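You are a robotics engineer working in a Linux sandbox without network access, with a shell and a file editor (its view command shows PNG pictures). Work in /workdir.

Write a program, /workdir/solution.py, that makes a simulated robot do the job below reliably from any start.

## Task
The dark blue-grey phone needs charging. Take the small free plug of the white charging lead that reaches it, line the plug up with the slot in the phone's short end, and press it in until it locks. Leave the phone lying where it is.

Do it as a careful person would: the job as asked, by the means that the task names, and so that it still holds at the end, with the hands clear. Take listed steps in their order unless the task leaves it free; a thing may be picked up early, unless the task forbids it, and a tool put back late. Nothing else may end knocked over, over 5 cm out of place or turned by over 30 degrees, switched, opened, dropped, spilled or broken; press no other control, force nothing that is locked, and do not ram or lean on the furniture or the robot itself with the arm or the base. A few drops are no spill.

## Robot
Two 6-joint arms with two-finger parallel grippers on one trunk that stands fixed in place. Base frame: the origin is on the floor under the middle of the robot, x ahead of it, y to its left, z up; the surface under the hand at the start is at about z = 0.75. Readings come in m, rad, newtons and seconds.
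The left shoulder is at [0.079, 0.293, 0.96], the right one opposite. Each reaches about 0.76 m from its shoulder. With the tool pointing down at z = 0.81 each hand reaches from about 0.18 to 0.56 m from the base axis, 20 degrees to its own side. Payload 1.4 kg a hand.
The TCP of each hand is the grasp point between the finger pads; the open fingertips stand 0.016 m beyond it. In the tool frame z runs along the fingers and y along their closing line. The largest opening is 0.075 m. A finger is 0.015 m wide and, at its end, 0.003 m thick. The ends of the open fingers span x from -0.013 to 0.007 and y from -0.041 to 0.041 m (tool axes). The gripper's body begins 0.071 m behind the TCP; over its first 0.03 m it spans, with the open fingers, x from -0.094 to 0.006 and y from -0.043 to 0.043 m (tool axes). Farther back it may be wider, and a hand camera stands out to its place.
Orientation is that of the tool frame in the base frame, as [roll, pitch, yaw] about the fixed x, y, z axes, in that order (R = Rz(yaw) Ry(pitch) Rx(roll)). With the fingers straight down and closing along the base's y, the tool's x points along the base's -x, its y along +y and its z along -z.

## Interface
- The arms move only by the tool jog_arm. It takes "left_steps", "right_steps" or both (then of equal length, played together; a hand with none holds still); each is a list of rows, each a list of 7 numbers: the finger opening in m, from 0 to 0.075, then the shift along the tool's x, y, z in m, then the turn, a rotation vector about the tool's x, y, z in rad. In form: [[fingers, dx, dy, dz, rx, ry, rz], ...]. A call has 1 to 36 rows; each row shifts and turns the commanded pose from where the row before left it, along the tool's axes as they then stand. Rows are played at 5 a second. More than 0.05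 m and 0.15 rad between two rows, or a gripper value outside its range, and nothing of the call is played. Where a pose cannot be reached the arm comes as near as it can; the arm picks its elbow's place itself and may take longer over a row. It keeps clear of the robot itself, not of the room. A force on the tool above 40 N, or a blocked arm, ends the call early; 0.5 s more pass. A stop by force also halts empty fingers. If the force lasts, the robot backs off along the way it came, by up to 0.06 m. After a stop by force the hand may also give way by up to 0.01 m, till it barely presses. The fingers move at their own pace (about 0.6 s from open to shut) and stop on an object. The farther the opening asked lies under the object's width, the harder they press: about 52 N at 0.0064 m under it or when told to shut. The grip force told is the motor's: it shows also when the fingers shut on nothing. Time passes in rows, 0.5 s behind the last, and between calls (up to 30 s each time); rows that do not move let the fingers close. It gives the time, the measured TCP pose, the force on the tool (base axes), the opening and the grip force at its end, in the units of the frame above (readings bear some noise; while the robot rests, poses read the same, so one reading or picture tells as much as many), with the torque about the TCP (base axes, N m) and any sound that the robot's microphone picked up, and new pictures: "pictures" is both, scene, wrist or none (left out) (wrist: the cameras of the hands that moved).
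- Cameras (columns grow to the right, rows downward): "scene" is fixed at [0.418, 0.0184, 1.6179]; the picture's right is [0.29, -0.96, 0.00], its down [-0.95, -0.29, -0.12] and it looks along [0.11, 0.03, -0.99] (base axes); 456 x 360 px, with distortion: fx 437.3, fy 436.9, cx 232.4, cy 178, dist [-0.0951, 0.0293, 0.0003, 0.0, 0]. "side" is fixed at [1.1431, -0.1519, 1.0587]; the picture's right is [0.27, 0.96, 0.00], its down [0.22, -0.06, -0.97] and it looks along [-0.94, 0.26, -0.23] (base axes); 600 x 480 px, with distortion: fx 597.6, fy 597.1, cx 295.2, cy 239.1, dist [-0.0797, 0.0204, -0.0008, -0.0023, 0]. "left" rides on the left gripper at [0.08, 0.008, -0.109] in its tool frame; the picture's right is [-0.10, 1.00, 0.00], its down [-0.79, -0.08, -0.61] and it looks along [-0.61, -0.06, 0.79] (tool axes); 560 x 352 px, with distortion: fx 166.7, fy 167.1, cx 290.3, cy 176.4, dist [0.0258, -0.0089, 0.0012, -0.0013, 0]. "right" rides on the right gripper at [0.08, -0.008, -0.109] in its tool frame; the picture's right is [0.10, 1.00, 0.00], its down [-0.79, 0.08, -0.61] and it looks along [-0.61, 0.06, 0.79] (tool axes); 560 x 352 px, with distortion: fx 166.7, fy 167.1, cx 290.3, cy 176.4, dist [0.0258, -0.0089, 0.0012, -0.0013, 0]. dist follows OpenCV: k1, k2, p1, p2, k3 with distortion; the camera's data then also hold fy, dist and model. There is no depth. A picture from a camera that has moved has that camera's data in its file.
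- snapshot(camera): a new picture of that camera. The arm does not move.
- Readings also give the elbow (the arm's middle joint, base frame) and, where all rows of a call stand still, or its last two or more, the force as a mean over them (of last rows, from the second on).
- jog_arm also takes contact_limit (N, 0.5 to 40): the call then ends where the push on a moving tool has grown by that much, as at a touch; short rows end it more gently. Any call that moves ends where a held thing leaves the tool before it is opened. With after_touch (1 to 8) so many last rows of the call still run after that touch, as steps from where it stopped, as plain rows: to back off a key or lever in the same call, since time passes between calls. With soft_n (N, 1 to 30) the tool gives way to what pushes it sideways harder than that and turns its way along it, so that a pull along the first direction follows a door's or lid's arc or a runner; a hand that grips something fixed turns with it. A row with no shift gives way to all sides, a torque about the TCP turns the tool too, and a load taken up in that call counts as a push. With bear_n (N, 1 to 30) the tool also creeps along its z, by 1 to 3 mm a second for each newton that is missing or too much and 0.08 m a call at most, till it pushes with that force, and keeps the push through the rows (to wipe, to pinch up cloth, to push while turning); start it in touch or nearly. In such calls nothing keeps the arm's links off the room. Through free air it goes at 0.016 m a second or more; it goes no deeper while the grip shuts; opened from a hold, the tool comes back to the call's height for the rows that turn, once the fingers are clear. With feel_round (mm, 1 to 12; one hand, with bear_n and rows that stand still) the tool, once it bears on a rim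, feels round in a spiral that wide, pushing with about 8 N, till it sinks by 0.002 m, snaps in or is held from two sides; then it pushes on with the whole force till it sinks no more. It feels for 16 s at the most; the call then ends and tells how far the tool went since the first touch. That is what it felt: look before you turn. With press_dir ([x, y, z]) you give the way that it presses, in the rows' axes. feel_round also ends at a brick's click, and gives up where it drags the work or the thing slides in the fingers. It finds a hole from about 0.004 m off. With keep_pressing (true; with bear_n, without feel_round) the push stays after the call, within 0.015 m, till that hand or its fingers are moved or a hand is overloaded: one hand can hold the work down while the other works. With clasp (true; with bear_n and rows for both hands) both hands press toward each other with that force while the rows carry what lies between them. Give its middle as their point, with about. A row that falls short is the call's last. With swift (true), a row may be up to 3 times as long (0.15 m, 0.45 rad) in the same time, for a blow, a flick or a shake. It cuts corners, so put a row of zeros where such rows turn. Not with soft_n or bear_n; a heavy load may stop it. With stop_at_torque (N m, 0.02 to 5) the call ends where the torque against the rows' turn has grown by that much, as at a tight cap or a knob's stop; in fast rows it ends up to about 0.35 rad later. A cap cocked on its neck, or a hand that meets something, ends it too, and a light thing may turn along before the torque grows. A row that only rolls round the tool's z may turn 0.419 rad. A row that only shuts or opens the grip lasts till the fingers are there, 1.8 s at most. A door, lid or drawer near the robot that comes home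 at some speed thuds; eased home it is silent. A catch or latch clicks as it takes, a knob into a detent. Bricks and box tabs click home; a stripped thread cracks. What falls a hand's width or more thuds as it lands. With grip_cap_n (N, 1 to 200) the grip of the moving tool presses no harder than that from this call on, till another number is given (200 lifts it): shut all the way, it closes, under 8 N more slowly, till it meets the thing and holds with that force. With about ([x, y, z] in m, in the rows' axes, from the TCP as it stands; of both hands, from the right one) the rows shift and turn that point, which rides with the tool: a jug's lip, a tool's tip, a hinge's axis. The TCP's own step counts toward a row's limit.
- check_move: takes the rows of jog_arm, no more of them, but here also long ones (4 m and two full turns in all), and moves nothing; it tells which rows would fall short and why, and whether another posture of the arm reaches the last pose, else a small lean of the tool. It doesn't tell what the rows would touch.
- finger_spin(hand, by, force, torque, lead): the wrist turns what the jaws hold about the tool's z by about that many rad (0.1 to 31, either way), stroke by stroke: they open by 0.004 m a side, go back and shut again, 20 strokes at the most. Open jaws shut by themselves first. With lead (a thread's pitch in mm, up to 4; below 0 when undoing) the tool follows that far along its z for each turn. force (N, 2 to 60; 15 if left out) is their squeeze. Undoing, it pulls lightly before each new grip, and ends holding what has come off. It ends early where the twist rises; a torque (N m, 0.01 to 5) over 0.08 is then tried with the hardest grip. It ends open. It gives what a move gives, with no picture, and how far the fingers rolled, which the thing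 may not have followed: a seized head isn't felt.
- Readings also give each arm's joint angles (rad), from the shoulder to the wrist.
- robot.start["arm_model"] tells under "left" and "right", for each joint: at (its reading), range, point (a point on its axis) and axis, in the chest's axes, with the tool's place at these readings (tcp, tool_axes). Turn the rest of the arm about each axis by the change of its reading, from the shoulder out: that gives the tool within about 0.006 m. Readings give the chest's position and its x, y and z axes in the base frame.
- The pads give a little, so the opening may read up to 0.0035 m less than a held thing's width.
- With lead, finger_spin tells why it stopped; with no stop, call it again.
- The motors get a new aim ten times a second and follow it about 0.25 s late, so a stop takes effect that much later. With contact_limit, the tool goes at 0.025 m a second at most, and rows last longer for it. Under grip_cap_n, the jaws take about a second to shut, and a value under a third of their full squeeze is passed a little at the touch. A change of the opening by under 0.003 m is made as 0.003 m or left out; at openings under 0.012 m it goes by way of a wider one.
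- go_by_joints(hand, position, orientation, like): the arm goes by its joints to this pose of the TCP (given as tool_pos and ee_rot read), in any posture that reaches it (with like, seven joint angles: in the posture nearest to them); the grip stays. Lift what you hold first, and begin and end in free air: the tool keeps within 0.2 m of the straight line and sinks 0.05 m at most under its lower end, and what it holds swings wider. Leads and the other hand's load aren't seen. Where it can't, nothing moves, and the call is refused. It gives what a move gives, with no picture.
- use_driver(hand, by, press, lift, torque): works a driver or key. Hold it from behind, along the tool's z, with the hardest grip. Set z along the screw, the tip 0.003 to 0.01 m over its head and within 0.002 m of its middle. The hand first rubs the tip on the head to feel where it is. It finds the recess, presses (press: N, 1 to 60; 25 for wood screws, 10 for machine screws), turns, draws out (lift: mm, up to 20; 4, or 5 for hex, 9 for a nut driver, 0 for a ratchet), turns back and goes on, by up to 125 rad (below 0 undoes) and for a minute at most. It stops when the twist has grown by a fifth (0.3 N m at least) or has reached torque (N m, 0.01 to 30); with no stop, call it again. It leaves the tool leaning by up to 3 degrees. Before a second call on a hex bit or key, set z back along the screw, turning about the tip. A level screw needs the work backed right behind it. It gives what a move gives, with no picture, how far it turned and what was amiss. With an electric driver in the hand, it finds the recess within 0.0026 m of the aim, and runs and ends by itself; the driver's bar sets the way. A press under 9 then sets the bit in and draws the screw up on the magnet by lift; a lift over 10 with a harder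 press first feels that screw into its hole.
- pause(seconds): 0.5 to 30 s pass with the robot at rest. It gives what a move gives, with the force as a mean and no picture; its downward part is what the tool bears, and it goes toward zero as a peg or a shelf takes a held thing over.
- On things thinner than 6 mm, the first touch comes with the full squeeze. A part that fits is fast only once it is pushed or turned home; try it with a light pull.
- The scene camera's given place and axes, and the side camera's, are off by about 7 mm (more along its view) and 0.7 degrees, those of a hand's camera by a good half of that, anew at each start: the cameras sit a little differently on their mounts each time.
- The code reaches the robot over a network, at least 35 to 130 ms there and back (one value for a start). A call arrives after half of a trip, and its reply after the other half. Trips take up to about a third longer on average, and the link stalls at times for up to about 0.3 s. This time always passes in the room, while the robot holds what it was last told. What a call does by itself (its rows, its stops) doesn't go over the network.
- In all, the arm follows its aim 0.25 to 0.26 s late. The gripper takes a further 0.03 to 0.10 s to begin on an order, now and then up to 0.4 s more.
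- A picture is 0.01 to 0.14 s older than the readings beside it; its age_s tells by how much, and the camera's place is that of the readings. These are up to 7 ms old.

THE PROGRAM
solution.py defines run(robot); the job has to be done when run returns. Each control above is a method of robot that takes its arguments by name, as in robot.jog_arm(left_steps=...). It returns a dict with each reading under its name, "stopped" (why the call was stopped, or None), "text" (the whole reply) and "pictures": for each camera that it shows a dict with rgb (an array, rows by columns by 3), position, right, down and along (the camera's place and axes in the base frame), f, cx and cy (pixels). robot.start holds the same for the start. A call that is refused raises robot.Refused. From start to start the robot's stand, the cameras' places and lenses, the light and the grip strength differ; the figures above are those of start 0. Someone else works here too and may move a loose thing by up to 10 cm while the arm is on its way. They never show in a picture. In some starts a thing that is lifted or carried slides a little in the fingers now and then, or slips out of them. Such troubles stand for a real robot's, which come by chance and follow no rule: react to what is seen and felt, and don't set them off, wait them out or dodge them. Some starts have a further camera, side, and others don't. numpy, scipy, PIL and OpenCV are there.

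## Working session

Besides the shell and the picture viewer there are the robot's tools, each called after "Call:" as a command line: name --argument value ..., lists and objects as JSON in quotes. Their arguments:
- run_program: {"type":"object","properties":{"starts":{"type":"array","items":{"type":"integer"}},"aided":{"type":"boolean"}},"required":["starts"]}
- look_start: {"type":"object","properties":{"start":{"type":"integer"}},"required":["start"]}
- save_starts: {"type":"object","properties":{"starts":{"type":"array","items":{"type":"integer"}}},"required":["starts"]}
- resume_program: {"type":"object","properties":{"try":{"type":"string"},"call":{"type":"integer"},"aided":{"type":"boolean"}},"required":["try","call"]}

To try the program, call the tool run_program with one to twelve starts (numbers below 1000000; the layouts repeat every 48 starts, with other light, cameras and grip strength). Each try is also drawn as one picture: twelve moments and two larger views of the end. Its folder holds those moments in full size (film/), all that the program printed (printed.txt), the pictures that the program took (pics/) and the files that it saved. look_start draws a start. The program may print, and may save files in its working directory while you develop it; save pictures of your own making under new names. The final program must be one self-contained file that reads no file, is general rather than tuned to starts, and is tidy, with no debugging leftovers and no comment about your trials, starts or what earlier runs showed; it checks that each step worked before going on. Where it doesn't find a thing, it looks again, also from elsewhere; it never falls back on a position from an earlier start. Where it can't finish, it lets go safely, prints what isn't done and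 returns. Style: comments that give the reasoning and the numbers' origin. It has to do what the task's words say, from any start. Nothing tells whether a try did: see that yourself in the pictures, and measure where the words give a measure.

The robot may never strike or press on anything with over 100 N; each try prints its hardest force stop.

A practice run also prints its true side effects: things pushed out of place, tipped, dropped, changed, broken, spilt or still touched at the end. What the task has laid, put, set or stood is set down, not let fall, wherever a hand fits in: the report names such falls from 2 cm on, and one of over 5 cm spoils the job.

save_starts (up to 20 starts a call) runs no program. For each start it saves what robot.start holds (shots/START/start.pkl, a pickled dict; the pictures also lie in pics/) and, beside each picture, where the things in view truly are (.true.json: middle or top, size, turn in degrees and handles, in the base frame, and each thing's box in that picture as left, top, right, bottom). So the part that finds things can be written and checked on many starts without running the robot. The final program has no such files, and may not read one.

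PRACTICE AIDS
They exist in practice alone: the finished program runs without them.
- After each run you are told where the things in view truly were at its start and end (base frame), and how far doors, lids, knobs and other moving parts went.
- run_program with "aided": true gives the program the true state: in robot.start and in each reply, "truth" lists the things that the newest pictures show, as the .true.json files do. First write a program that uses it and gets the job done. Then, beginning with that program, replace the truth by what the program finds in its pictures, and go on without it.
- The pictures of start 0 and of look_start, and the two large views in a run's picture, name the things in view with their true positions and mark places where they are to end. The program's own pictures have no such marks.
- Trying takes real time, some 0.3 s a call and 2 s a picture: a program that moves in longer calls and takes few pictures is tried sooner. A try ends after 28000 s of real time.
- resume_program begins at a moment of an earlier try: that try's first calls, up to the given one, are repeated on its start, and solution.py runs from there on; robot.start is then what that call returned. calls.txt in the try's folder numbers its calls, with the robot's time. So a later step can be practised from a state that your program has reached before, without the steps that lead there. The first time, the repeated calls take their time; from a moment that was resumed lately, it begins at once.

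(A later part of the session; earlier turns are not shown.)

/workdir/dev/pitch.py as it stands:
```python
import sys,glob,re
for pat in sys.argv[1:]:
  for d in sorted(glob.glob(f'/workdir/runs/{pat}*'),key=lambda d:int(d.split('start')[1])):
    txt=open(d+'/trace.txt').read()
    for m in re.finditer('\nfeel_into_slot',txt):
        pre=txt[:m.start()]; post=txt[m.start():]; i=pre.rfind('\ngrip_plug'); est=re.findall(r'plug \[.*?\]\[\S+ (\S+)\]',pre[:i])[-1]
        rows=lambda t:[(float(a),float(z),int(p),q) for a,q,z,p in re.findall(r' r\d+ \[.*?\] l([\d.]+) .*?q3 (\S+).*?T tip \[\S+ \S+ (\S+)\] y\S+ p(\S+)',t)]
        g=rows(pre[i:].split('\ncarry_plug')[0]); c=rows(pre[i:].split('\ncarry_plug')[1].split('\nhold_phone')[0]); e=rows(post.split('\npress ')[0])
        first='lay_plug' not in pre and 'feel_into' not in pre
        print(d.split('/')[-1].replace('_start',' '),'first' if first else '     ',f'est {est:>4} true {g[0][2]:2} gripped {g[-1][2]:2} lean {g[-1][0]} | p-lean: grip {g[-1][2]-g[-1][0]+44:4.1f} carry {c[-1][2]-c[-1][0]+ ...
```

```bash
cd /workdir; python3 dev/sum.py 046 -p | cut -c1-620; python3 dev/pitch.py 046
```

```text
046_start15 ('84', '158') HO SNAP Plugged in. | low | stops
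      62(-0.8 -5.3 -1.6 y-11 p-5) 63(-0.8 -6.3 -0.4 y-11 p-4) 64(-0.9 -3.6 -0.4 y-10 p-4) 65(0.1 -2.5 -0.2 y-10 p0) 66(0.0 -0.3 -0.2 y-11 p0) 67(1.0 -0.2 -0.2 y-11 p0) 68(1.1 0.3 -0.2 y-9 p0) 69(0.3 -0.8 -0.2 y-6 p0) 70(0.3 -0.5 -0.5 y-3 p-1) 71(0.4 0.0 0.5 y-1 p-1) 72(2.4 -0.6 -0.5 y0 p-1) 73(3.4 0.4 0.1 y-2 p1) 74(6.4 -0.3 0.1 y0 p1)SNAP 75(6.4 -0.3 -0.2 y0 p0)
046_start20 ('88', '159') HO SNAP Plugged in. | low | stops
      65(-1.1 -3.4 -2.2 y-11 p-7) 66(-0.1 -3.4 0.4 y-11 p-5) 67(-0.2 -1.4 0.1 y-11 p-6) 68(-0.2 -1.7 0.2 y-12 p-2) 69(0.7 -0.6 0.2 y-12 p-2) 70(0.7 -0.9 0.5 y-11 p-1) 71(0.8 -0.0 0.5 y-8 p-1) 72(1.1 0.1 0.5 y-6 p-1) 73(1.2 -0.3 0.5 y-4 p-1) 74(1.3 -0.7 0.2 y-2 p-2) 75(2.2 0.6 0.2 y-1 p-2) 76(2.2 -0.9 -0.2 y-1 p0) 77(3.3 -0.6 -0.2 y-2 p0) 78(7.2 -0.5 0.1 y-1 p1)SNAP 79(6.3 -0.4 -0.5 y-2 p-1)
046_start25 ('94', '169') HO SNAP Setback: stopped in row 16 (right hand): the arm was blocked (hand on something outside); the commanded pose is now the measured one / Plugged in. | low ph0.79 pl0.74 | stops 79:16 (right hand): the arm was blocked (h
      66(-0.8 -2.1 -1.4 y-11 p-4) 67(0.2 -2.1 -0.1 y-11 p-3) 68(1.2 -2.1 0.2 y-11 p-2) 69(1.2 -1.1 0.1 y-11 p1) 70(0.2 -0.1 0.1 y-11 p1) 71(0.1 0.6 0.1 y-12 p1) 72(0.3 0.4 0.1 y-9 p1) 73(0.4 0.3 0.1 y-6 p1) 74(0.5 -0.2 -0.2 y-4 p0) 75(1.5 -0.6 -0.2 y-2 p0) 76(2.5 -0.6 -0.2 y-2 p0) 77(2.5 -0.6 0.4 y-2 p2) 78(3.5 0.4 0.4 y-2 p2) 79(5.5 -0.6 0.4 y-2 p2)SNAP
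046_start27 ('84', '156') HO SNAP Plugged in. | low | stops
      61(-0.9 -4.1 -1.6 y-11 p-5) 62(-0.8 -4.1 -0.4 y-11 p-4) 63(0.2 -1.1 -0.1 y-11 p-3) 64(0.2 -1.1 -0.2 y-11 p0) 65(1.2 -0.1 -0.2 y-11 p0) 66(0.2 0.9 0.1 y-11 p1) 67(0.3 -0.6 0.1 y-9 p1) 68(0.4 0.3 -0.2 y-6 p0) 69(1.5 -1.4 -0.2 y-3 p0) 70(1.5 0.7 -0.5 y-1 p-1) 71(2.5 0.7 -0.2 y-1 p0) 72(2.5 -0.3 0.4 y-1 p2) 73(3.5 -0.3 0.1 y-1 p1) 74(6.5 -0.3 0.4 y-1 p2)SNAP 75(6.5 -0.3 -0.2 y-1 p0)
046_start30 ('67', '114')  SNAP Plugged in. | low pl0.79 | stops
      45(-0.8 -4.9 -1.1 y-10 p-3) 46(0.2 -3.9 -0.5 y-10 p-1) 47(0.2 -1.9 -0.5 y-10 p-1) 48(1.2 -0.9 0.4 y-10 p2) 49(1.2 -0.1 0.4 y-11 p2) 50(1.2 -0.1 0.4 y-11 p2) 51(1.3 -0.6 0.1 y-9 p1) 52(1.4 -0.7 0.1 y-6 p1) 53(1.5 -1.2 0.1 y-4 p1) 54(0.5 0.4 0.1 y-2 p1) 55(1.5 -0.6 0.1 y-2 p1) 56(2.5 -0.6 0.4 y-2 p2) 57(6.5 -0.3 0.4 y-1 p2)SNAP 58(6.5 -1.3 0.1 y-1 p1)
046_start68 ('82', '153') HO SNAP Plugged in. | low | stops
      58(-1.0 -5.4 -1.9 y-11 p-6) 59(-0.9 -5.4 -0.4 y-11 p-4) 60(0.0 -4.4 -0.4 y-11 p-4) 61(-0.1 -2.4 -0.5 y-11 p-1) 62(0.8 -0.3 -0.5 y-11 p-1) 63(0.8 -0.3 -0.2 y-11 p0) 64(1.0 -0.7 -0.2 y-9 p0) 65(1.1 -0.9 -0.2 y-6 p0) 66(0.2 -0.4 -0.2 y-4 p0) 67(1.3 -0.7 -0.5 y-2 p-1) 68(2.3 -0.4 -0.2 y-1 p0) 69(2.3 -0.7 0.1 y-2 p1) 70(4.2 0.5 0.1 y-2 p1) 71(4.3 -0.2 0.4 y-1 p2) 72(6.3 -0.1 0.7 y-1 p3)SNAP 73(6.4 -1.1 -0.2 y-1 p0)
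046 15       est  3.2 true  4 gripped  3 lean 47.5 | p-lean: grip -0.5 carry -1.2 slot -1.1 -1.1 | contact z -1.6 p -5 q3 0.88
046 20       est  6.0 true  5 gripped  3 lean 48.7 | p-lean: grip -1.7 carry -1.5 slot -1.8 -1.6 | contact z -2.2 p -7 q3 0.84
046 25       est  3.2 true  4 gripped  3 lean 47.7 | p-lean: grip -0.7 carry -0.6 slot -0.5 -0.6 | contact z -1.4 p -4 q3 0.94
046 27       est  4.9 true  4 gripped  4 lean 48.0 | p-lean: grip  0.0 carry -0.5 slot  0.2 -0.1 | contact z -1.6 p -5 q3 0.93
046 30 first est -2.0 true  0 gripped  1 lean 43.9 | p-lean: grip  1.1 carry  1.4 slot  0.4  1.3 | contact z -2.1 p -3 q3 1.48
046 68       est  5.2 true  4 gripped  4 lean 49.1 | p-lean: grip -1.1 carry -0.9 slot -1.0 -1.5 | contact z -1.9 p -6 q3 0.87
```

```bash
cd /workdir; ls; wc -l src/*; cat dev/build.sh; cat src/10_head.py src/20_vision.py
```

```text
dev
pics
runs
shots
solution.py
src
start0
view
   76 src/10_head.py
  282 src/20_vision.py
  151 src/30_world.py
  255 src/40_arm.py
  388 src/50_job.py
 1152 total
#!/bin/bash
# build.sh final | dev | resume CKFILE EXPERIMENT.py
cd /workdir; cat src/*.py > solution.py
[ "$1" = final ] || cat dev/debug.py >> solution.py
if [ "$1" = resume ]; then python3 -c "
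import base64,sys; print('import base64; RESUME=base64.b64decode(%r)'%base64.b64encode(open('$2','rb').read()))" >> solution.py; cat $3 >> solution.py; fi
python3 -c "import ast;ast.parse(open('solution.py').read())"
"""Plug the white charging lead into the phone.

The plug is picked up by its body, handed over by way of the table if only the
other arm can reach it, and brought to the phone's slot. One hand holds the
phone by its sides while the other feels the tip into the slot and presses it
home. The arms' readings are off by far more than the slot allows, so each hand
finds its true place from the phone's outline in its own camera.

Units are m, rad, N and s, except that angles of set poses are in degrees.
"""
import cv2
import numpy as np
from numpy.linalg import inv, norm
from scipy.spatial.transform import Rotation

TABLE = 0.75
UP = np.array([0.0, 0.0, 1.0])
HANDS = ("left", "right")

# Sizes as measured in the pictures. The phone's x axis runs from the slot to
# the camera end; the plug's x axis runs from the lead to the metal tip. Both
# frames lie on the table, under the middle of the thing.
PHONE_LENGTH, PHONE_WIDTH, PHONE_HEIGHT = 0.1466, 0.072, 0.0085
SLOT = np.array([-0.073, 0.0, 0.0042])
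PLUG_TIP = np.array([0.0165, 0.0, 0.0032])
PLUG_WIDTH = 0.012
METAL_LENGTH = 0.0065

# The corner of the fingertips that is lowest when the tool leans, in the tool
# frame. A hand's pose in this program is that of the tool, moved to this point.
FINGERTIP = np.array([0.005, 0.0, 0.016])
WIDE_OPEN = 0.075


# ---------------------------------------------------------------- geometry

def turn(vector):
    return cv2.Rodrigues(np.asarray(vector, float))[0]


def pose(position=(0, 0, 0), axes=np.eye(3)):
    matrix = np.eye(4)
    matrix[:3, :3], matrix[:3, 3] = axes, position
    return matrix


def nudge(change):
    """The pose for a shift and a rotation vector, given as six numbers."""
    return pose(change[:3], turn(change[3:]))


def difference(goal, now):
    """The shift and the rotation vector from one pose to another, in base axes."""
    rotation = Rotation.from_matrix(goal[:3, :3] @ now[:3, :3].T)
    return np.r_[goal[:3, 3] - now[:3, 3], rotation.as_rotvec()]


def moved(start, change):
    """The inverse of difference(): a pose shifted and turned in base axes."""
    return pose(start[:3, 3] + change[:3], turn(change[3:]) @ start[:3, :3])


def carry(frame, points):
    return np.asarray(points) @ frame[:3, :3].T + frame[:3, 3]


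def hand_pose(frame, place, lean, heading=0.0):
    """Fingertips at a place in a frame, pointing down and along its x axis.

    The lean from straight down puts the camera behind and below the fingers,
    where it sees the table ahead. The fingers close along the frame's y axis.
    """
    axes = Rotation.from_euler("yz", [-lean, heading], degrees=True).as_matrix()
    return frame @ pose(place, axes @ np.diag([-1.0, 1.0, -1.0]))


# ---------------------------------------------------------------- pictures

class View:
    """One picture with its lens, and a mask of where the fingers hide nothing."""

    def __init__(self, picture):
        self.lens = picture
        self.rgb = picture["rgb"].astype(np.float32) + 4
        self.pose = pose(picture["position"], np.array(
            [picture["right"], picture["down"], picture["along"]]).T)
        self.clear = np.zeros(self.rgb.shape[:2], np.float32)
        self.clear[3:-3, 3:-3] = 1

    def project(self, camera, points):
        """Pixels of points, for a camera pose given in the points' frame."""
        seen = carry(inv(camera), points)
        depth = np.maximum(seen[..., 2], 0.005)
        # The lens polynomial folds back far outside the picture: cap its input.
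        x, y = (np.clip(seen[..., k] / depth, -2.2, 2.2) for k in (0, 1))
        r = np.minimum(x * x + y * y, 4)
        lens = self.lens
        k1, k2, p1, p2, k3 = lens.get("dist", np.zeros(5))
        radial = 1 + k1 * r + k2 * r ** 2 + k3 * r ** 3
        column = x * radial + 2 * p1 * x * y + p2 * (r + 2 * x * x)
        row = y * radial + p1 * (r + 2 * y * y) + 2 * p2 * x * y
        return np.stack([lens["f"] * column + lens["cx"],
                         lens.get("fy", lens["f"]) * row + lens["cy"]], -1)

    def hide_gripper(self, mount, opening):
        hidden = np.zeros(self.clear.shape, np.uint8)
        finger = np.r_[[(0.006, 0.03, -0.076)], FINGER_EDGE, [(-0.045, 0, -0.046)]]
        for side in (1, -1):
            corners = self.project(mount, (finger + [0, opening / 2, 0]) * [1, side, 1])
            cv2.fillPoly(hidden, [corners.round().astype(np.int32)], 1)
        # Below the fingertips the picture shows the gripper and the far room.
        hidden[int(self.project(mount, np.zeros(3))[1]) + 50:] = 1
        self.clear *= 1 - cv2.dilate(hidden, np.ones((7, 7), np.uint8))


def sample(image, pixels):
    flat = np.asarray(pixels, np.float32).reshape(-1, pixels.shape[-2], 2)
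    values = cv2.remap(image, flat, None, cv2.INTER_LINEAR, borderMode=cv2.BORDER_REPLICATE)
    return values.reshape(*pixels.shape[:-1], -1)


def light_and_warmth(rgb):
    """Log brightness and log red over blue: their steps don't depend on the light."""
    log = np.log(rgb + 8)
    return np.dstack([log.mean(2), log[..., 0] - log[..., 2]])


def phone_corners():
    """Points on the phone's rounded corners, at the heights where its rim bends."""
    radius, points = 0.0105, []
    for inset, height in ((0.0006, 0.0002), (0, 0.0014), (0, 0.0065), (0.002, PHONE_HEIGHT)):
        for quarter, signs in enumerate(((1, 1), (-1, 1), (-1, -1), (1, -1))):
            centre = (np.array([PHONE_LENGTH, PHONE_WIDTH]) / 2 - radius) * signs
            for angle in np.radians(np.linspace(0, 90, 6) + 90 * quarter):
                rim = centre + (radius - inset) * np.array([np.cos(angle), np.sin(angle)])
                points.append([*rim, height])
    return np.array(points)


PHONE_CORNERS = phone_corners()
# One half of the plug's outline from above or behind: sleeve, body, metal tip.
PLUG_EDGE = np.array([(-15, 2.9, 3.2), (-8.2, 3.1, 3.2), (-8, 5.8, 3.2), (9.6, 6, 3.8),
                      (10, 4.2, 5.2), (16.2, 4.1, 4), (16.5, 0, 4.4)]) / 1000
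# The outline of one finger as its camera sees it, from the fingertip point,
# with y counted from the finger's pad.
FINGER_EDGE = np.array([(1, 7.2, -25.9), (1, 5.3, -15.3), (1, 3.4, -4.9), (1, 2.8, -1.8),
                        (1, 1.7, -0.7), (0.4, 0.2, -1), (-3.6, 0, -0.8), (-8.9, 0, -0.8),
                        (-11.8, 0, -2.9), (-16.5, 0, -8.4), (-23, 0, -15.8)]) / 1000

# What an edge looks like from inside to outside: brighter, darker, or any step.
DARK_THING, BRIGHT_THING, ANY_STEP = 1, -1, 0


def stations(view, camera, line, spacing):
    """Points every few pixels along a 3D line, with its normals in the picture."""
    pixels = view.project(camera, line)
    points, normals = [], []
    for start, end, step in zip(line[:-1], line[1:], np.diff(pixels, axis=0)):
        length = norm(step)
        count = int(np.clip(round(length / spacing), length > 0.8, 40))
        points += [start + (end - start) * (k + 0.5) / count for k in range(count)]
        normals += [(step[1] / length, -step[0] / length) for _ in range(count)]
    return np.reshape(points, (-1, 3)), np.reshape(normals, (-1, 2))


def phone_outline(view, camera):
    pixels = view.project(camera, PHONE_CORNERS).astype(np.float32)
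    hull = cv2.convexHull(pixels, returnPoints=False)[:, 0]
    points, normals = stations(view, camera, PHONE_CORNERS[np.r_[hull, hull[0]]], 3)
    # The glossy back can mirror the room at a flat angle; the sides are always dark.
    return points, normals, np.where(points[:, 2] < 0.005, DARK_THING, ANY_STEP)


def plug_outline(view, camera):
    line = np.r_[PLUG_EDGE, PLUG_EDGE[-2::-1] * [1, -1, 1]]
    points, normals = stations(view, camera, line, 1)
    return points, normals, np.full(len(points), BRIGHT_THING)


def plug_body_outline(view, camera):
    """The plug without its metal tip, which may be hidden in the slot."""
    points, normals, kind = plug_outline(view, camera)
    body = points[:, 0] < PLUG_TIP[0] - METAL_LENGTH
    return points[body], normals[body], kind[body]


def finger_outline(view, camera):
    edge = FINGER_EDGE + [0, WIDE_OPEN / 2, 0]
    halves = [stations(view, camera, line, 2) for line in (edge[::-1], edge * [1, -1, 1])]
    points, normals = (np.vstack(part) for part in zip(*halves))
    return points, normals, np.full(len(points), DARK_THING)


def edge_strength(light, warmth, kind):
    """How well outward steps in light and warmth suit an edge. The wood is warm."""
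    return np.select([kind == DARK_THING, kind == BRIGHT_THING],
                     [light + warmth, -light], np.maximum(0.7 * np.abs(light) + 2 * warmth, 0))


def fit_outline(view, outline, camera_of, state, covariance, seed=0):
    """Correct a state so that a thing's outline falls on the picture's edges.

    camera_of(state) is the camera's pose in the thing's frame. Returns the new
    state, its covariance, and the share of the outline that lies on an edge.
    """
    # Only six directions of the state move the picture: work in those, scaled
    # so that the prior is a unit Gaussian.
    root = np.linalg.cholesky(covariance)
    effect = [difference(camera_of(state + 0.01 * way), camera_of(state)) for way in root.T]
    basis = root @ np.linalg.svd(effect)[0][:, :6]
    unit, guess = np.eye(6), np.zeros(6)

    def linearised():
        camera = camera_of(state + basis @ guess)
        points, normals, kind = outline(view, camera)
        pixels = view.project(camera, points)
        slopes = [(view.project(camera_of(state + basis @ (guess + 0.01 * way)), points)
                   - pixels) / 0.01 for way in unit]
        return pixels, normals, kind, np.stack(slopes, -1)

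    # Coarse: random trials on ever less blurred pictures, each round drawn
    # closer about the best of the round before.
    random, rgb = np.random.default_rng(seed), view.rgb
    if outline is phone_outline and seed % 2:
        # Where the back mirrors, only a thin dark rim marks the outline, and blurring
        # loses it. So every other search first fills in all narrow bright streaks.
        rgb = cv2.morphologyEx(rgb, cv2.MORPH_OPEN, np.ones((13, 13), np.uint8))
    features, spread = light_and_warmth(rgb), 1.3 ** 2 * unit
    for blur, count in ((3, 4000), (2.2, 1500), (1.5, 1000)):
        pixels, normals, kind, slopes = linearised()
        if len(pixels) < 10:
            return state, covariance, 0.0
        down, right = np.gradient(cv2.GaussianBlur(features, (0, 0), blur), axis=(0, 1))
        steps = np.dstack([right, down]) * 2.5 * blur * view.clear[..., None]
        trials = random.multivariate_normal(np.zeros(6), spread, count)
        trials[0] = 0
        met = sample(steps, pixels + np.einsum("man,kn->kma", slopes, trials))
        outward = met[..., :2] * normals[:, :1] + met[..., 2:] * normals[:, 1:]
        score = np.tanh(edge_strength(outward[..., 0], outward[..., 1], kind) / 0.35).mean(1)
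        guess = guess + trials[np.argmax(score - 0.004 * ((guess + trials) ** 2).sum(1))]
        spread = inv(unit + np.einsum("man,mak->nk", slopes, slopes)
                     / len(pixels) / (0.8 * blur) ** 2)

    # Fine: find the edge along each normal to a fraction of a pixel, and solve
    # with weights that drop the parts hidden by the lead or by the other hand.
    pixel_noise = 0.7
    for reach in (4, 3, 2, 1.5, 1.5):
        pixels, normals, kind, slopes = linearised()
        along = np.arange(-reach - 1, reach + 1.01, 0.25)
        rays = pixels[:, None] + normals[:, None] * along[:, None]
        sideways = (normals[:, ::-1] * [1, -1])[:, None]
        profile = np.mean([sample(view.rgb, rays + k * sideways) for k in (-1, 0, 1)], 0)
        profile /= profile.mean(1, keepdims=True) + 8
        step, along = profile[:, 8:] - profile[:, :-8], along[4:-4]
        strength = edge_strength(step.mean(2), step[..., 0] - step[..., 2], kind[:, None])
        peak = strength.max(1)
        near_peak = np.abs(along - along[strength.argmax(1)][:, None]) < 1.1
        crest = np.maximum(strength - 0.7 * peak[:, None], 0) * near_peak
        offset = crest @ along / (crest.sum(1) + 1e-9)
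        visible = sample(view.clear, pixels)[:, 0] > 0.9
        trust = np.clip((peak - 0.04) / 0.15, 0, 1) * visible
        design, change = np.einsum("ma,man->mn", normals, slopes), np.zeros(6)
        for cutoff in reach * np.array([1.2, 1.05, 0.9, 0.75]):
            residual = offset - design @ change
            weight = trust * np.maximum(1 - (residual / cutoff) ** 2, 0) ** 2 / pixel_noise ** 2
            information = unit + design.T @ (design * weight[:, None])
            change = np.linalg.solve(information, design.T @ (weight * offset) - guess)
        guess = guess + change
    on_edge = trust * np.exp(-(residual / 0.8) ** 2)
    return (state + basis @ guess, covariance - basis @ (unit - inv(information)) @ basis.T,
            on_edge.sum() / max(visible.sum(), len(pixels) / 2))


def grid(xs, ys, height):
    return np.stack([*np.meshgrid(xs, ys, indexing="ij"), np.full((len(xs), len(ys)), height)], -1)


def search_table(view, camera, cell, prepare, pattern, headings):
    """The place (x, y, heading) where a pattern best matches the table from above.

    prepare(rgb) gives the layers to match; pattern(along, across, heading) gives
    one kernel for each. The area is all that the arms can reach, and more.
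    """
    xs, ys = np.arange(0.27, 0.85, cell), np.arange(-0.40, 0.40, cell)
    pixels = view.project(camera, grid(xs, ys, TABLE + 0.005))
    in_view = sample(view.clear, pixels)[..., 0]
    layers = [layer * in_view for layer in prepare(sample(view.rgb, pixels))]
    x, y = np.meshgrid(*2 * [np.arange(-45, 46) * cell], indexing="ij")
    best = (-np.inf, None)
    for heading in headings:
        cos, sin = np.cos(heading), np.sin(heading)
        kernels = pattern(x * cos + y * sin, y * cos - x * sin, heading)
        score = sum(cv2.filter2D(layer, -1, kernel.astype(np.float32))
                    for layer, kernel in zip(layers, kernels))
        # Leave out the border, where the pattern is cut off.
        rim = round(0.03 / cell)
        _, top, _, (j, i) = cv2.minMaxLoc(score[rim:-rim, rim:-rim])
        if top > best[0]:
            best = (top, np.array([xs[rim + i], ys[rim + j], heading]))
    return best


def find_phone(view, camera):
    """The rectangle of the phone's size that is darker and bluer than all round it."""
    def outward_steps(rgb):
        blend = cv2.GaussianBlur(light_and_warmth(rgb) @ np.float32([0.3, 1]), (0, 0), 1.5)
        steps = np.gradient(blend)
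        # Capped, so that a whole faint outline beats a strong partial one.
        return steps / np.hypot(np.hypot(*steps), 0.02)

    def rim(along, across, heading):
        past_end, past_side = np.abs(along) - PHONE_LENGTH / 2, np.abs(across) - PHONE_WIDTH / 2
        # Ends and sides count equally, so that two long edges alone don't win.
        ends = ((np.abs(past_end) < 0.002) & (past_side < -0.006)) * np.sign(along)
        sides = ((np.abs(past_side) < 0.002) & (past_end < -0.006)) * np.sign(across)
        ends, sides = ends / np.abs(ends).sum() / 2, sides / np.abs(sides).sum() / 2
        cos, sin = np.cos(heading), np.sin(heading)
        return ends * cos - sides * sin, ends * sin + sides * cos

    return search_table(view, camera, 0.002, outward_steps, rim, np.radians(np.arange(0, 180, 4)))


def camera_end_lead(view, camera):
    """How much more the phone's +x end shows the dark camera block than its -x end."""
    def block(sign):
        patch = grid(sign * np.arange(0.040, 0.068, 0.001), np.arange(-0.030, 0.031, 0.001), PHONE_HEIGHT)
        light = light_and_warmth(sample(view.rgb, view.project(camera, patch)))[..., 0]
        # The block covers about a quarter of the patch. Only dark counts: the
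        # white lead may cross either end.
        return np.percentile(light, 55) - np.percentile(light, 8)
    return block(1) - block(-1)


def find_plug(view, camera):
    """The white blob of the plug's size with the lead on one end and none on the other."""
    def whiteness(rgb):
        light = np.log(rgb.min(2) + 8)
        # Anything over 3 cm wide is ground, and so is all that is no brighter than the wood.
        ground = cv2.morphologyEx(cv2.GaussianBlur(light, (0, 0), 1.5), cv2.MORPH_OPEN,
                                  np.ones((31, 31), np.uint8))
        return [np.tanh(np.maximum(light - np.maximum(ground, np.median(light)), 0) / 0.7)]

    def shape(along, across, heading):
        def box(back, front, half_width):
            return (along > back) & (along < front) & (np.abs(across) < half_width)

        def mean(area):
            return area / area.sum()

        flanks = box(-0.007, 0.009, 0.0055) & ~box(-1, 1, 0.002)
        sleeve = box(-0.019, -0.009, 0.002)
        beside = box(-0.015, 0.016, 0.012) & ~box(-0.010, 0.018, 0.008) & ~box(-1, 0, 0.0055)
        ahead = box(0.019, 0.026, 0.008)
        return [0.8 * mean(flanks) + 0.2 * mean(sleeve) - 0.8 * mean(beside) - 0.4 * mean(ahead)]

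    return search_table(view, camera, 0.001, whiteness, shape, np.radians(np.arange(0, 360, 10)))
```

```bash
cd /workdir; cat src/30_world.py src/40_arm.py
```

```text
# ---------------------------------------------------------------- what is where

class World:
    """A Kalman estimate of the things' places and of the robot's own errors.

    Its state holds the error of each arm's reading (an offset at each joint and
    a shift), the error of the scene camera's mount, the phone's x, y and
    heading, and the plug's x, y, heading and pitch.
    """

    PARTS = {"left": slice(0, 9), "right": slice(9, 18), "scene": slice(18, 24),
             "phone": slice(24, 27), "plug": slice(27, 31)}
    # For the arms, the stated 2 to 6 degrees lie mostly in the wrist; for the scene
    # camera, its stated errors; for the things, the coarseness of the search.
    ARM_DOUBT = np.array([0.012, 0.012, 0.015, 0.04, 0.04, 0.06, 0.007, 0.007, 0.007])
    DOUBT = {"left": ARM_DOUBT, "right": ARM_DOUBT, "scene": np.repeat([0.007, 0.012], 3),
             "phone": np.array([0.003, 0.003, 0.04]), "plug": np.array([0.002, 0.002, 0.12, 0.04])}

    def __init__(self):
        self.state = np.zeros(31)
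        self.covariance = np.diag(np.concatenate([self.DOUBT[part] for part in self.PARTS]) ** 2)
        self.plug_floor = TABLE
        self.mounts, self.last_look = {}, {}

    def doubt(self, part, spread):
        """Allow that a part of the state has changed by about this much."""
        where = self.PARTS[part]
        self.covariance[where, where] += np.diag(np.square(spread))

    def restart(self, part, values):
        where = self.PARTS[part]
        self.state[where] = values
        self.covariance[where, :] = self.covariance[:, where] = 0
        self.doubt(part, self.DOUBT[part])

    def swing(self, thing, pivot, angle):
        """Note that a thing was turned on the table about a point."""
        values = self.part(thing)
        values[:2] = pivot[:2] + turn(angle * UP)[:2, :2] @ (values[:2] - pivot[:2])
        values[2] += angle

    def part(self, name, state=None):
        return (self.state if state is None else state)[self.PARTS[name]]

    def frame(self, thing, state=None):
        values = self.part(thing, state)
        floor, pitch = (self.plug_floor, values[3]) if thing == "plug" else (TABLE, 0.0)
        # The lead can tip the plug's nose up, about the rear edge of its body.
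        place = [*values[:2], floor + 0.008 * abs(pitch)]
        return pose(place, turn(values[2] * UP) @ turn([0, -pitch, 0]))

    def level_frame(self, thing):
        """A thing's frame without its pitch, on the table."""
        x, y, heading = self.part(thing)[:3]
        return pose([x, y, TABLE], turn(heading * UP))

    def plug_depth(self):
        """How far the plug's tip is inside the slot; minus infinity unless it is lined up with it."""
        plug = inv(self.frame("phone")) @ self.frame("plug")
        depth, aside, _ = carry(plug, PLUG_TIP) - SLOT
        lined_up = abs(aside) < 0.006 and plug[0, 0] > np.cos(np.radians(20))
        return depth if lined_up and depth < 2 * METAL_LENGTH else -np.inf

    def truly(self, arm, state=None):
        """Where an arm's hand is, by its newest reading."""
        error = self.part(arm.hand, state)
        return pose(error[6:]) @ arm.forward(arm.joints + error[:6])[0]

    def match(self, view, thing, camera_of, least):
        """Take in one thing's outline, if enough of it fits."""
        if thing == "phone":
            outline = phone_outline
        else:
            outline = plug_body_outline if self.plug_depth() > -0.003 else plug_outline

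        def seen_from(state):
            return inv(self.frame(thing, state)) @ camera_of(state)

        # The coarse search is random and can lock on a wrong edge: take the best of six.
        fits = [fit_outline(view, outline, seen_from, self.state, self.covariance, seed)
                for seed in range(6)]
        state, covariance, share = max(fits, key=lambda fit: fit[2])
        if share >= least:
            self.state, self.covariance = state, (covariance + covariance.T) / 2
        return share >= least

    def scene_camera(self, view, state=None):
        return view.pose @ nudge(self.part("scene", state))

    def place_from_above(self, view, thing, values):
        """Start a thing's estimate where the scene camera's search found it."""
        self.restart(thing, values)
        # What that camera shows is off by the camera's own error: tie the two together.
        point = self.frame(thing)[:3, 3]
        seen = carry(inv(self.scene_camera(view)), point)
        tie = np.eye(len(self.state))
        for k in range(len(self.state))[self.PARTS["scene"]]:
            camera = self.scene_camera(view, self.state + 1e-4 * np.eye(len(tie))[k])
            ray = camera[:3, :3] @ seen
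            shifted = camera[:3, 3] + ray * (point[2] - camera[2, 3]) / ray[2]
            tie[self.PARTS[thing], k][:2] = (shifted - point)[:2] / 1e-4
        self.covariance = tie @ self.covariance @ tie.T
        return self.match(view, thing, lambda state: self.scene_camera(view, state), 0.5)

    def survey_phone(self, view):
        """Find the phone anew in a scene picture."""
        # The whole outline scores about 0.9; parts of the robot reach 0.7.
        score, place = find_phone(view, self.scene_camera(view))
        if score < 0.72 or not self.place_from_above(view, "phone", place):
            return False
        lead = camera_end_lead(view, inv(self.frame("phone")) @ self.scene_camera(view))
        if lead < 0:
            self.part("phone")[2] += np.pi
        return abs(lead) > 0.06

    def survey_plug(self, view):
        """Find the plug anew in a scene picture."""
        score, place = find_plug(view, self.scene_camera(view))
        on_phone = np.abs(carry(inv(self.frame("phone")), [*place[:2], TABLE])[:2])
        on_phone = np.all(on_phone < [PHONE_LENGTH / 2 - 0.003, PHONE_WIDTH / 2])
        self.plug_floor = TABLE + PHONE_HEIGHT * on_phone
        # The plug scores about 0.8; bends and crossings of the lead reach 0.55.
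        return score > 0.6 and self.place_from_above(view, "plug", [*place, 0.03])

    def calibrate(self, arm, view):
        """Find how a hand's camera really sits, from its wide open fingers."""
        stated = inv(arm.reading) @ view.pose
        change, _, share = fit_outline(view, finger_outline, lambda x: stated @ nudge(x),
                                       np.zeros(6), np.diag(np.repeat([0.004, 0.006], 3) ** 2))
        if share > 0.7:
            self.mounts[arm.hand] = stated @ nudge(change)
        return share > 0.7

    def see(self, arm, view, thing):
        """Take in a hand's picture. Returns whether the thing is where it was expected."""
        # Play in the gears changes the reading's error by some 2 mm with any move,
        # and by more as the posture changes.
        step = difference(arm.reading, self.last_look.get(arm.hand, arm.reading))
        way = norm(step[:3]) + 0.1 * norm(step[3:])
        self.doubt(arm.hand, min(0.15 + 1.5 * way, 0.45) * self.ARM_DOUBT)
        self.last_look[arm.hand] = arm.reading
        mount = self.mounts[arm.hand]
        view.hide_gripper(mount, arm.opening)

        def camera_of(state):
            return self.truly(arm, state) @ mount

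        # The phone's long outline tells best where the hand is, so it always comes first.
        found = self.match(view, "phone", camera_of, 0.6)
        return found if thing == "phone" else self.match(view, thing, camera_of, 0.5)

# ---------------------------------------------------------------- the arms

class Setback(Exception):
    """A step did not work; the job can be taken up again from a fresh look."""


class Arm:
    """One arm's kinematics, its newest reading, and what it was last told."""

    SHOULDER, ELBOW = 1, 2
    # N m per rad that the joints yield, and the rad by which friction holds each
    # back from its command; both measured by pressing on the table.
    STIFFNESS = np.array([80.0, 80, 80, 10, 10, 10])
    STICTION = np.array([0.004, 0.013, 0.005, 0.005, 0.006, 0.004])
    # Elbow angles: where the arm is straight; below which the joints' friction can read as
    # 40 N; below which fine moves go astray; below which the arm is slow to come to rest.
    STRAIGHT_ELBOW, LEAST_ELBOW, STEADY_ELBOW, EASY_ELBOW = 0.25, 0.47, 0.72, 0.9
    ELBOW_UP = np.array([0, 0.9, 1.4, 0.6, 1.3, 0])
    # In the IK, a radian counts as much as this many metres.
    WEIGHTS = np.repeat([1, 0.08], 3)

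    def __init__(self, hand, start):
        self.hand = hand
        model = start["arm_model"][hand]
        axes = Rotation.from_matrix(np.transpose(start["chest axes"])).as_matrix()
        chest = pose(start["chest position"], axes)
        self.real_joints = norm(model["axis"], axis=1) > 0.5
        self.zero, self.range, points, directions = (
            np.array(model[key], float)[self.real_joints] for key in ("at", "range", "point", "axis"))
        # Commands keep within range, and the goals of moves within the narrower limits.
        self.range[self.ELBOW, 0] = self.STRAIGHT_ELBOW
        self.range += [0.02, -0.02]
        self.limits = self.range + [0.03, -0.03]
        self.limits[self.ELBOW, 0] = self.LEAST_ELBOW
        self.points = carry(chest, points)
        self.directions = directions @ axes.T / norm(directions, axis=1)[:, None]
        tool_axes = Rotation.from_matrix(np.transpose(model["tool_axes"])).as_matrix()
        self.zero_pose = chest @ pose(model["tcp"], tool_axes) @ pose(FINGERTIP)
        self.read(start)
        self.told, self.told_opening = self.joints, WIDE_OPEN

    def read(self, reply):
        axes = Rotation.from_euler("xyz", reply[self.hand + "_ee_rot"]).as_matrix()
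        self.reading = pose(reply[self.hand + "_tool_pos"], axes) @ pose(FINGERTIP)
        self.opening = reply[self.hand + "_width"]
        # The pose is read more finely than the joints, so solve them from it.
        coarse = np.array(reply[self.hand + "_joint angles"])[self.real_joints]
        self.joints = self.inverse(self.reading, coarse, (coarse - 0.03, coarse + 0.03))

    def forward(self, joints):
        """The hand's pose at these joint angles, and its Jacobian."""
        link, points, directions = np.eye(4), [], []
        for point, direction, angle in zip(self.points, self.directions, joints - self.zero):
            points.append(carry(link, point))
            directions.append(link[:3, :3] @ direction)
            rotation = turn(direction * angle)
            link = link @ pose(point - rotation @ point, rotation)
        hand = link @ self.zero_pose
        return hand, np.c_[np.cross(directions, hand[:3, 3] - points), directions].T

    def inverse(self, goal, joints, bounds=None, offsets=0.0):
        """The joint readings within bounds that come nearest to a pose, given their offsets."""
        low, high = self.limits.T if bounds is None else bounds
        for _ in range(50):
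            joints = np.clip(joints, low, high)
            hand, jacobian = self.forward(joints + offsets)
            miss, jacobian = difference(goal, hand) * self.WEIGHTS, jacobian * self.WEIGHTS[:, None]
            for _ in range(2):
                step = np.linalg.solve(jacobian.T @ jacobian + 1e-5 * np.eye(6), jacobian.T @ miss)
                stuck = ((joints <= low) & (step < 0)) | ((joints >= high) & (step > 0))
                if not stuck.any():
                    break
                jacobian[:, stuck] = 0
            joints = joints + step / max(1, np.abs(step).max() / 0.2)
            if np.abs(step).max() < 2e-5:
                break
        return np.clip(joints, low, high)

    def farther(self, goal, by):
        outward = (goal[:3, 3] - self.points[0]) * [1, 1, 0]
        return pose(by * outward / norm(outward)) @ goal

    def shortfall(self, goal):
        """By how much the arm would miss a pose, were it 15 mm farther from the shoulder."""
        goal = self.farther(goal, 0.015)
        reached = self.forward(self.inverse(goal, self.ELBOW_UP))[0]
        return norm(difference(goal, reached) * self.WEIGHTS)

    def eased(self, goal):
        """A pose drawn in towards the shoulder until the elbow is well bent."""
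        for _ in range(16):
            if self.inverse(goal, self.ELBOW_UP)[self.ELBOW] < self.EASY_ELBOW:
                goal = self.farther(goal, -0.005)
        return goal

    def overcoming(self, step):
        """How far the command must lead the joints for them to make this step against friction."""
        lead = np.clip(self.told - self.joints, -self.STICTION - 0.012, self.STICTION + 0.012)
        way = np.sign(step)
        return np.where(np.abs(step) > 0.003, way * np.maximum(way * lead, self.STICTION), lead)

    def steps_to(self, joints, count):
        """The tool's shifts and turns, in its own axes, as the command goes evenly to these joints."""
        tools = [self.forward(between)[0] @ pose(-FINGERTIP)
                 for between in np.linspace(self.told, joints, count + 1)]
        return np.array([difference(inv(before) @ after, np.eye(4))
                         for before, after in zip(tools, tools[1:])])

    def rows_needed(self, joints):
        # A row may go 0.05 m and 0.15 rad; leave a tenth to spare.
        sizes = norm(self.steps_to(joints, 6).reshape(-1, 2, 3), axis=2)
        return int(6 * np.max(sizes / [0.045, 0.135])) + 1

    def rows_to(self, joints, count):
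        """Rows for jog_arm that take the command to these joint angles."""
        steps, self.told = self.steps_to(joints, count), joints
        return [[self.told_opening, *step] for step in steps.tolist()]


class Body:
    """Moves both hands by their true poses, as the world estimate gives them."""

    ROW_TIME, MOST_ROWS = 0.2, 36

    def __init__(self, robot, world):
        self.robot, self.world = robot, world
        self.arms = {hand: Arm(hand, robot.start) for hand in HANDS}
        self.heard_snap = False

    def where(self, hand):
        return self.world.truly(self.arms[hand])

    def joints_for(self, hand, goal, bounds=None, near=None):
        arm, error = self.arms[hand], self.world.part(hand)
        near = arm.joints if near is None else near
        return arm.inverse(pose(-error[6:]) @ goal, near, bounds, error[:6])

    def yielding(self, hand, joints, force, at=None):
        """How far the command must lead the joints to press with a force at a point.

        Commanding a pose beyond the obstacle would bend the soft wrist; leading
        each joint by its own share leaves the hand's direction as it is.
        """
        error = self.world.part(hand)
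        fingertips, jacobian = self.arms[hand].forward(joints + error[:6])
        lever = np.zeros(3) if at is None else at - error[6:] - fingertips[:3, 3]
        return jacobian.T @ np.r_[force, np.cross(lever, force)] / Arm.STIFFNESS

    def read(self, reply):
        for arm in self.arms.values():
            arm.read(reply)
        self.heard_snap |= "snap" in str(reply.get("heard"))

    def play(self, paths, rest=True):
        """Send lists of joint commands, one list for each hand. A stop is a setback."""
        paths = {hand: np.clip(path, *self.arms[hand].range.T) for hand, path in paths.items()}
        # Near full stretch the elbow swings far for a small step and needs time to come to rest.
        if rest and any(path[-1][Arm.ELBOW] < Arm.EASY_ELBOW for path in paths.values()):
            paths = {hand: [*path, *3 * [path[-1]]] for hand, path in paths.items()}
        rows = {hand: [] for hand in paths}
        for targets in zip(*paths.values()):
            count = max(self.arms[hand].rows_needed(joints) for hand, joints in zip(paths, targets))
            for hand, joints in zip(paths, targets):
                rows[hand] += self.arms[hand].rows_to(joints, count)
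        for first in range(0, max(map(len, rows.values())), self.MOST_ROWS):
            try:
                reply = self.robot.jog_arm(**{hand + "_steps": rows[hand][first:first + self.MOST_ROWS]
                                              for hand in rows})
            except self.robot.Refused as refusal:
                reply = dict(self.robot.pause(seconds=0.5), stopped=f"refused: {refusal}")
            self.read(reply)
            if reply["stopped"]:
                # After a stop the robot goes on from where it is, not from its command.
                for hand in rows:
                    self.arms[hand].told = self.arms[hand].joints
                raise Setback(reply["stopped"])

    def travel(self, goals, speed=0.15):
        """Take hands to their goals in straight lines."""
        ways = {hand: difference(goal, self.where(hand)) for hand, goal in goals.items()}
        longest = max(max(norm(way[:3]), 0.25 * norm(way[3:])) for way in ways.values())
        shares = np.linspace(0, 1, int(longest / speed / self.ROW_TIME) + 2)[1:]
        paths = {hand: [] for hand in goals}
        for hand, way in ways.items():
            arm = self.arms[hand]
            start, joints = self.where(hand), arm.joints
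            for share in shares:
                before = joints
                joints = self.joints_for(hand, moved(start, share * way), near=before)
                paths[hand].append(joints + arm.overcoming((joints - before) * len(shares)))
        self.play(paths)

    def settle(self, hand, goal, within, tries=6):
        """Work a hand onto a pose against the joints' friction.

        within is the allowed miss along the fingers' heading, across it, and in height.
        """
        arm = self.arms[hand]
        across = goal[:3, 1]
        axes = np.array([np.cross(across, UP), across, UP])
        for _ in range(tries):
            miss = difference(goal, self.where(hand))
            if np.all(np.abs(axes @ miss[:3]) < within) and norm(miss[3:]) < 0.02:
                return
            step = self.joints_for(hand, goal) - arm.joints
            if abs(step[Arm.SHOULDER]) < 0.008:
                # The shoulder sticks and then jumps by some mm: leave small steps to the others.
                bounds = arm.limits.T.copy()
                bounds[:, Arm.SHOULDER] = arm.joints[Arm.SHOULDER]
                step = self.joints_for(hand, goal, bounds) - arm.joints
            # What a joint has not made good stays in its lead, so the misses add up till it moves.
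            self.play({hand: [arm.joints + 0.8 * step + arm.overcoming(step)]})

    def touch_down(self, hand, goal):
        """Lower a hand from just above the table until it rests there.

        Returns how far above the goal that is, which is the estimate's error in height.
        """
        arm = self.arms[hand]
        joints = self.joints_for(hand, pose(-0.002 * UP) @ goal)
        lead = arm.overcoming(joints - arm.joints) + self.yielding(hand, joints, -0.7 * UP)
        # At 1 cm/s: a faster touch on the hard table jolts the arm into a force stop.
        way = norm((arm.forward(joints + lead)[0] - arm.forward(arm.told)[0])[:3, 3])
        self.play({hand: np.linspace(arm.told, joints + lead, int(way / 0.01 / self.ROW_TIME) + 3)[1:]})
        return self.where(hand)[2, 3] - goal[2, 3]

    def relax(self, hand):
        """Stop pressing, and stay."""
        arm = self.arms[hand]
        self.play({hand: np.linspace(arm.told, arm.joints, 2 * arm.rows_needed(arm.joints))[1:]})

    def set_fingers(self, hand, opening):
        arm = self.arms[hand]
        arm.told_opening = opening
        self.play({hand: [arm.told] * 4})
        return arm.opening

    def view(self, camera):
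        return View(self.robot.snapshot(camera=camera)["pictures"][camera])

    def look(self, hand, thing):
        """Correct the estimate with a hand's picture of a thing."""
        arm = self.arms[hand]
        for again in (False, True):
            if again:
                # From higher up and turned by 8 degrees, glare falls elsewhere.
                self.world.doubt(hand, World.ARM_DOUBT)
                self.travel({hand: moved(self.where(hand), np.r_[0.02 * UP, 0.14 * UP])}, 0.06)
            # Hand and camera creep on for up to a second after the readings have come to rest.
            self.read(self.robot.pause(seconds=1.0))
            view = self.view(hand)
            if hand in self.world.mounts or self.world.calibrate(arm, view):
                if self.world.see(arm, view, thing):
                    return
        raise Setback(f"the {hand} camera does not show the {thing} where it was")
```

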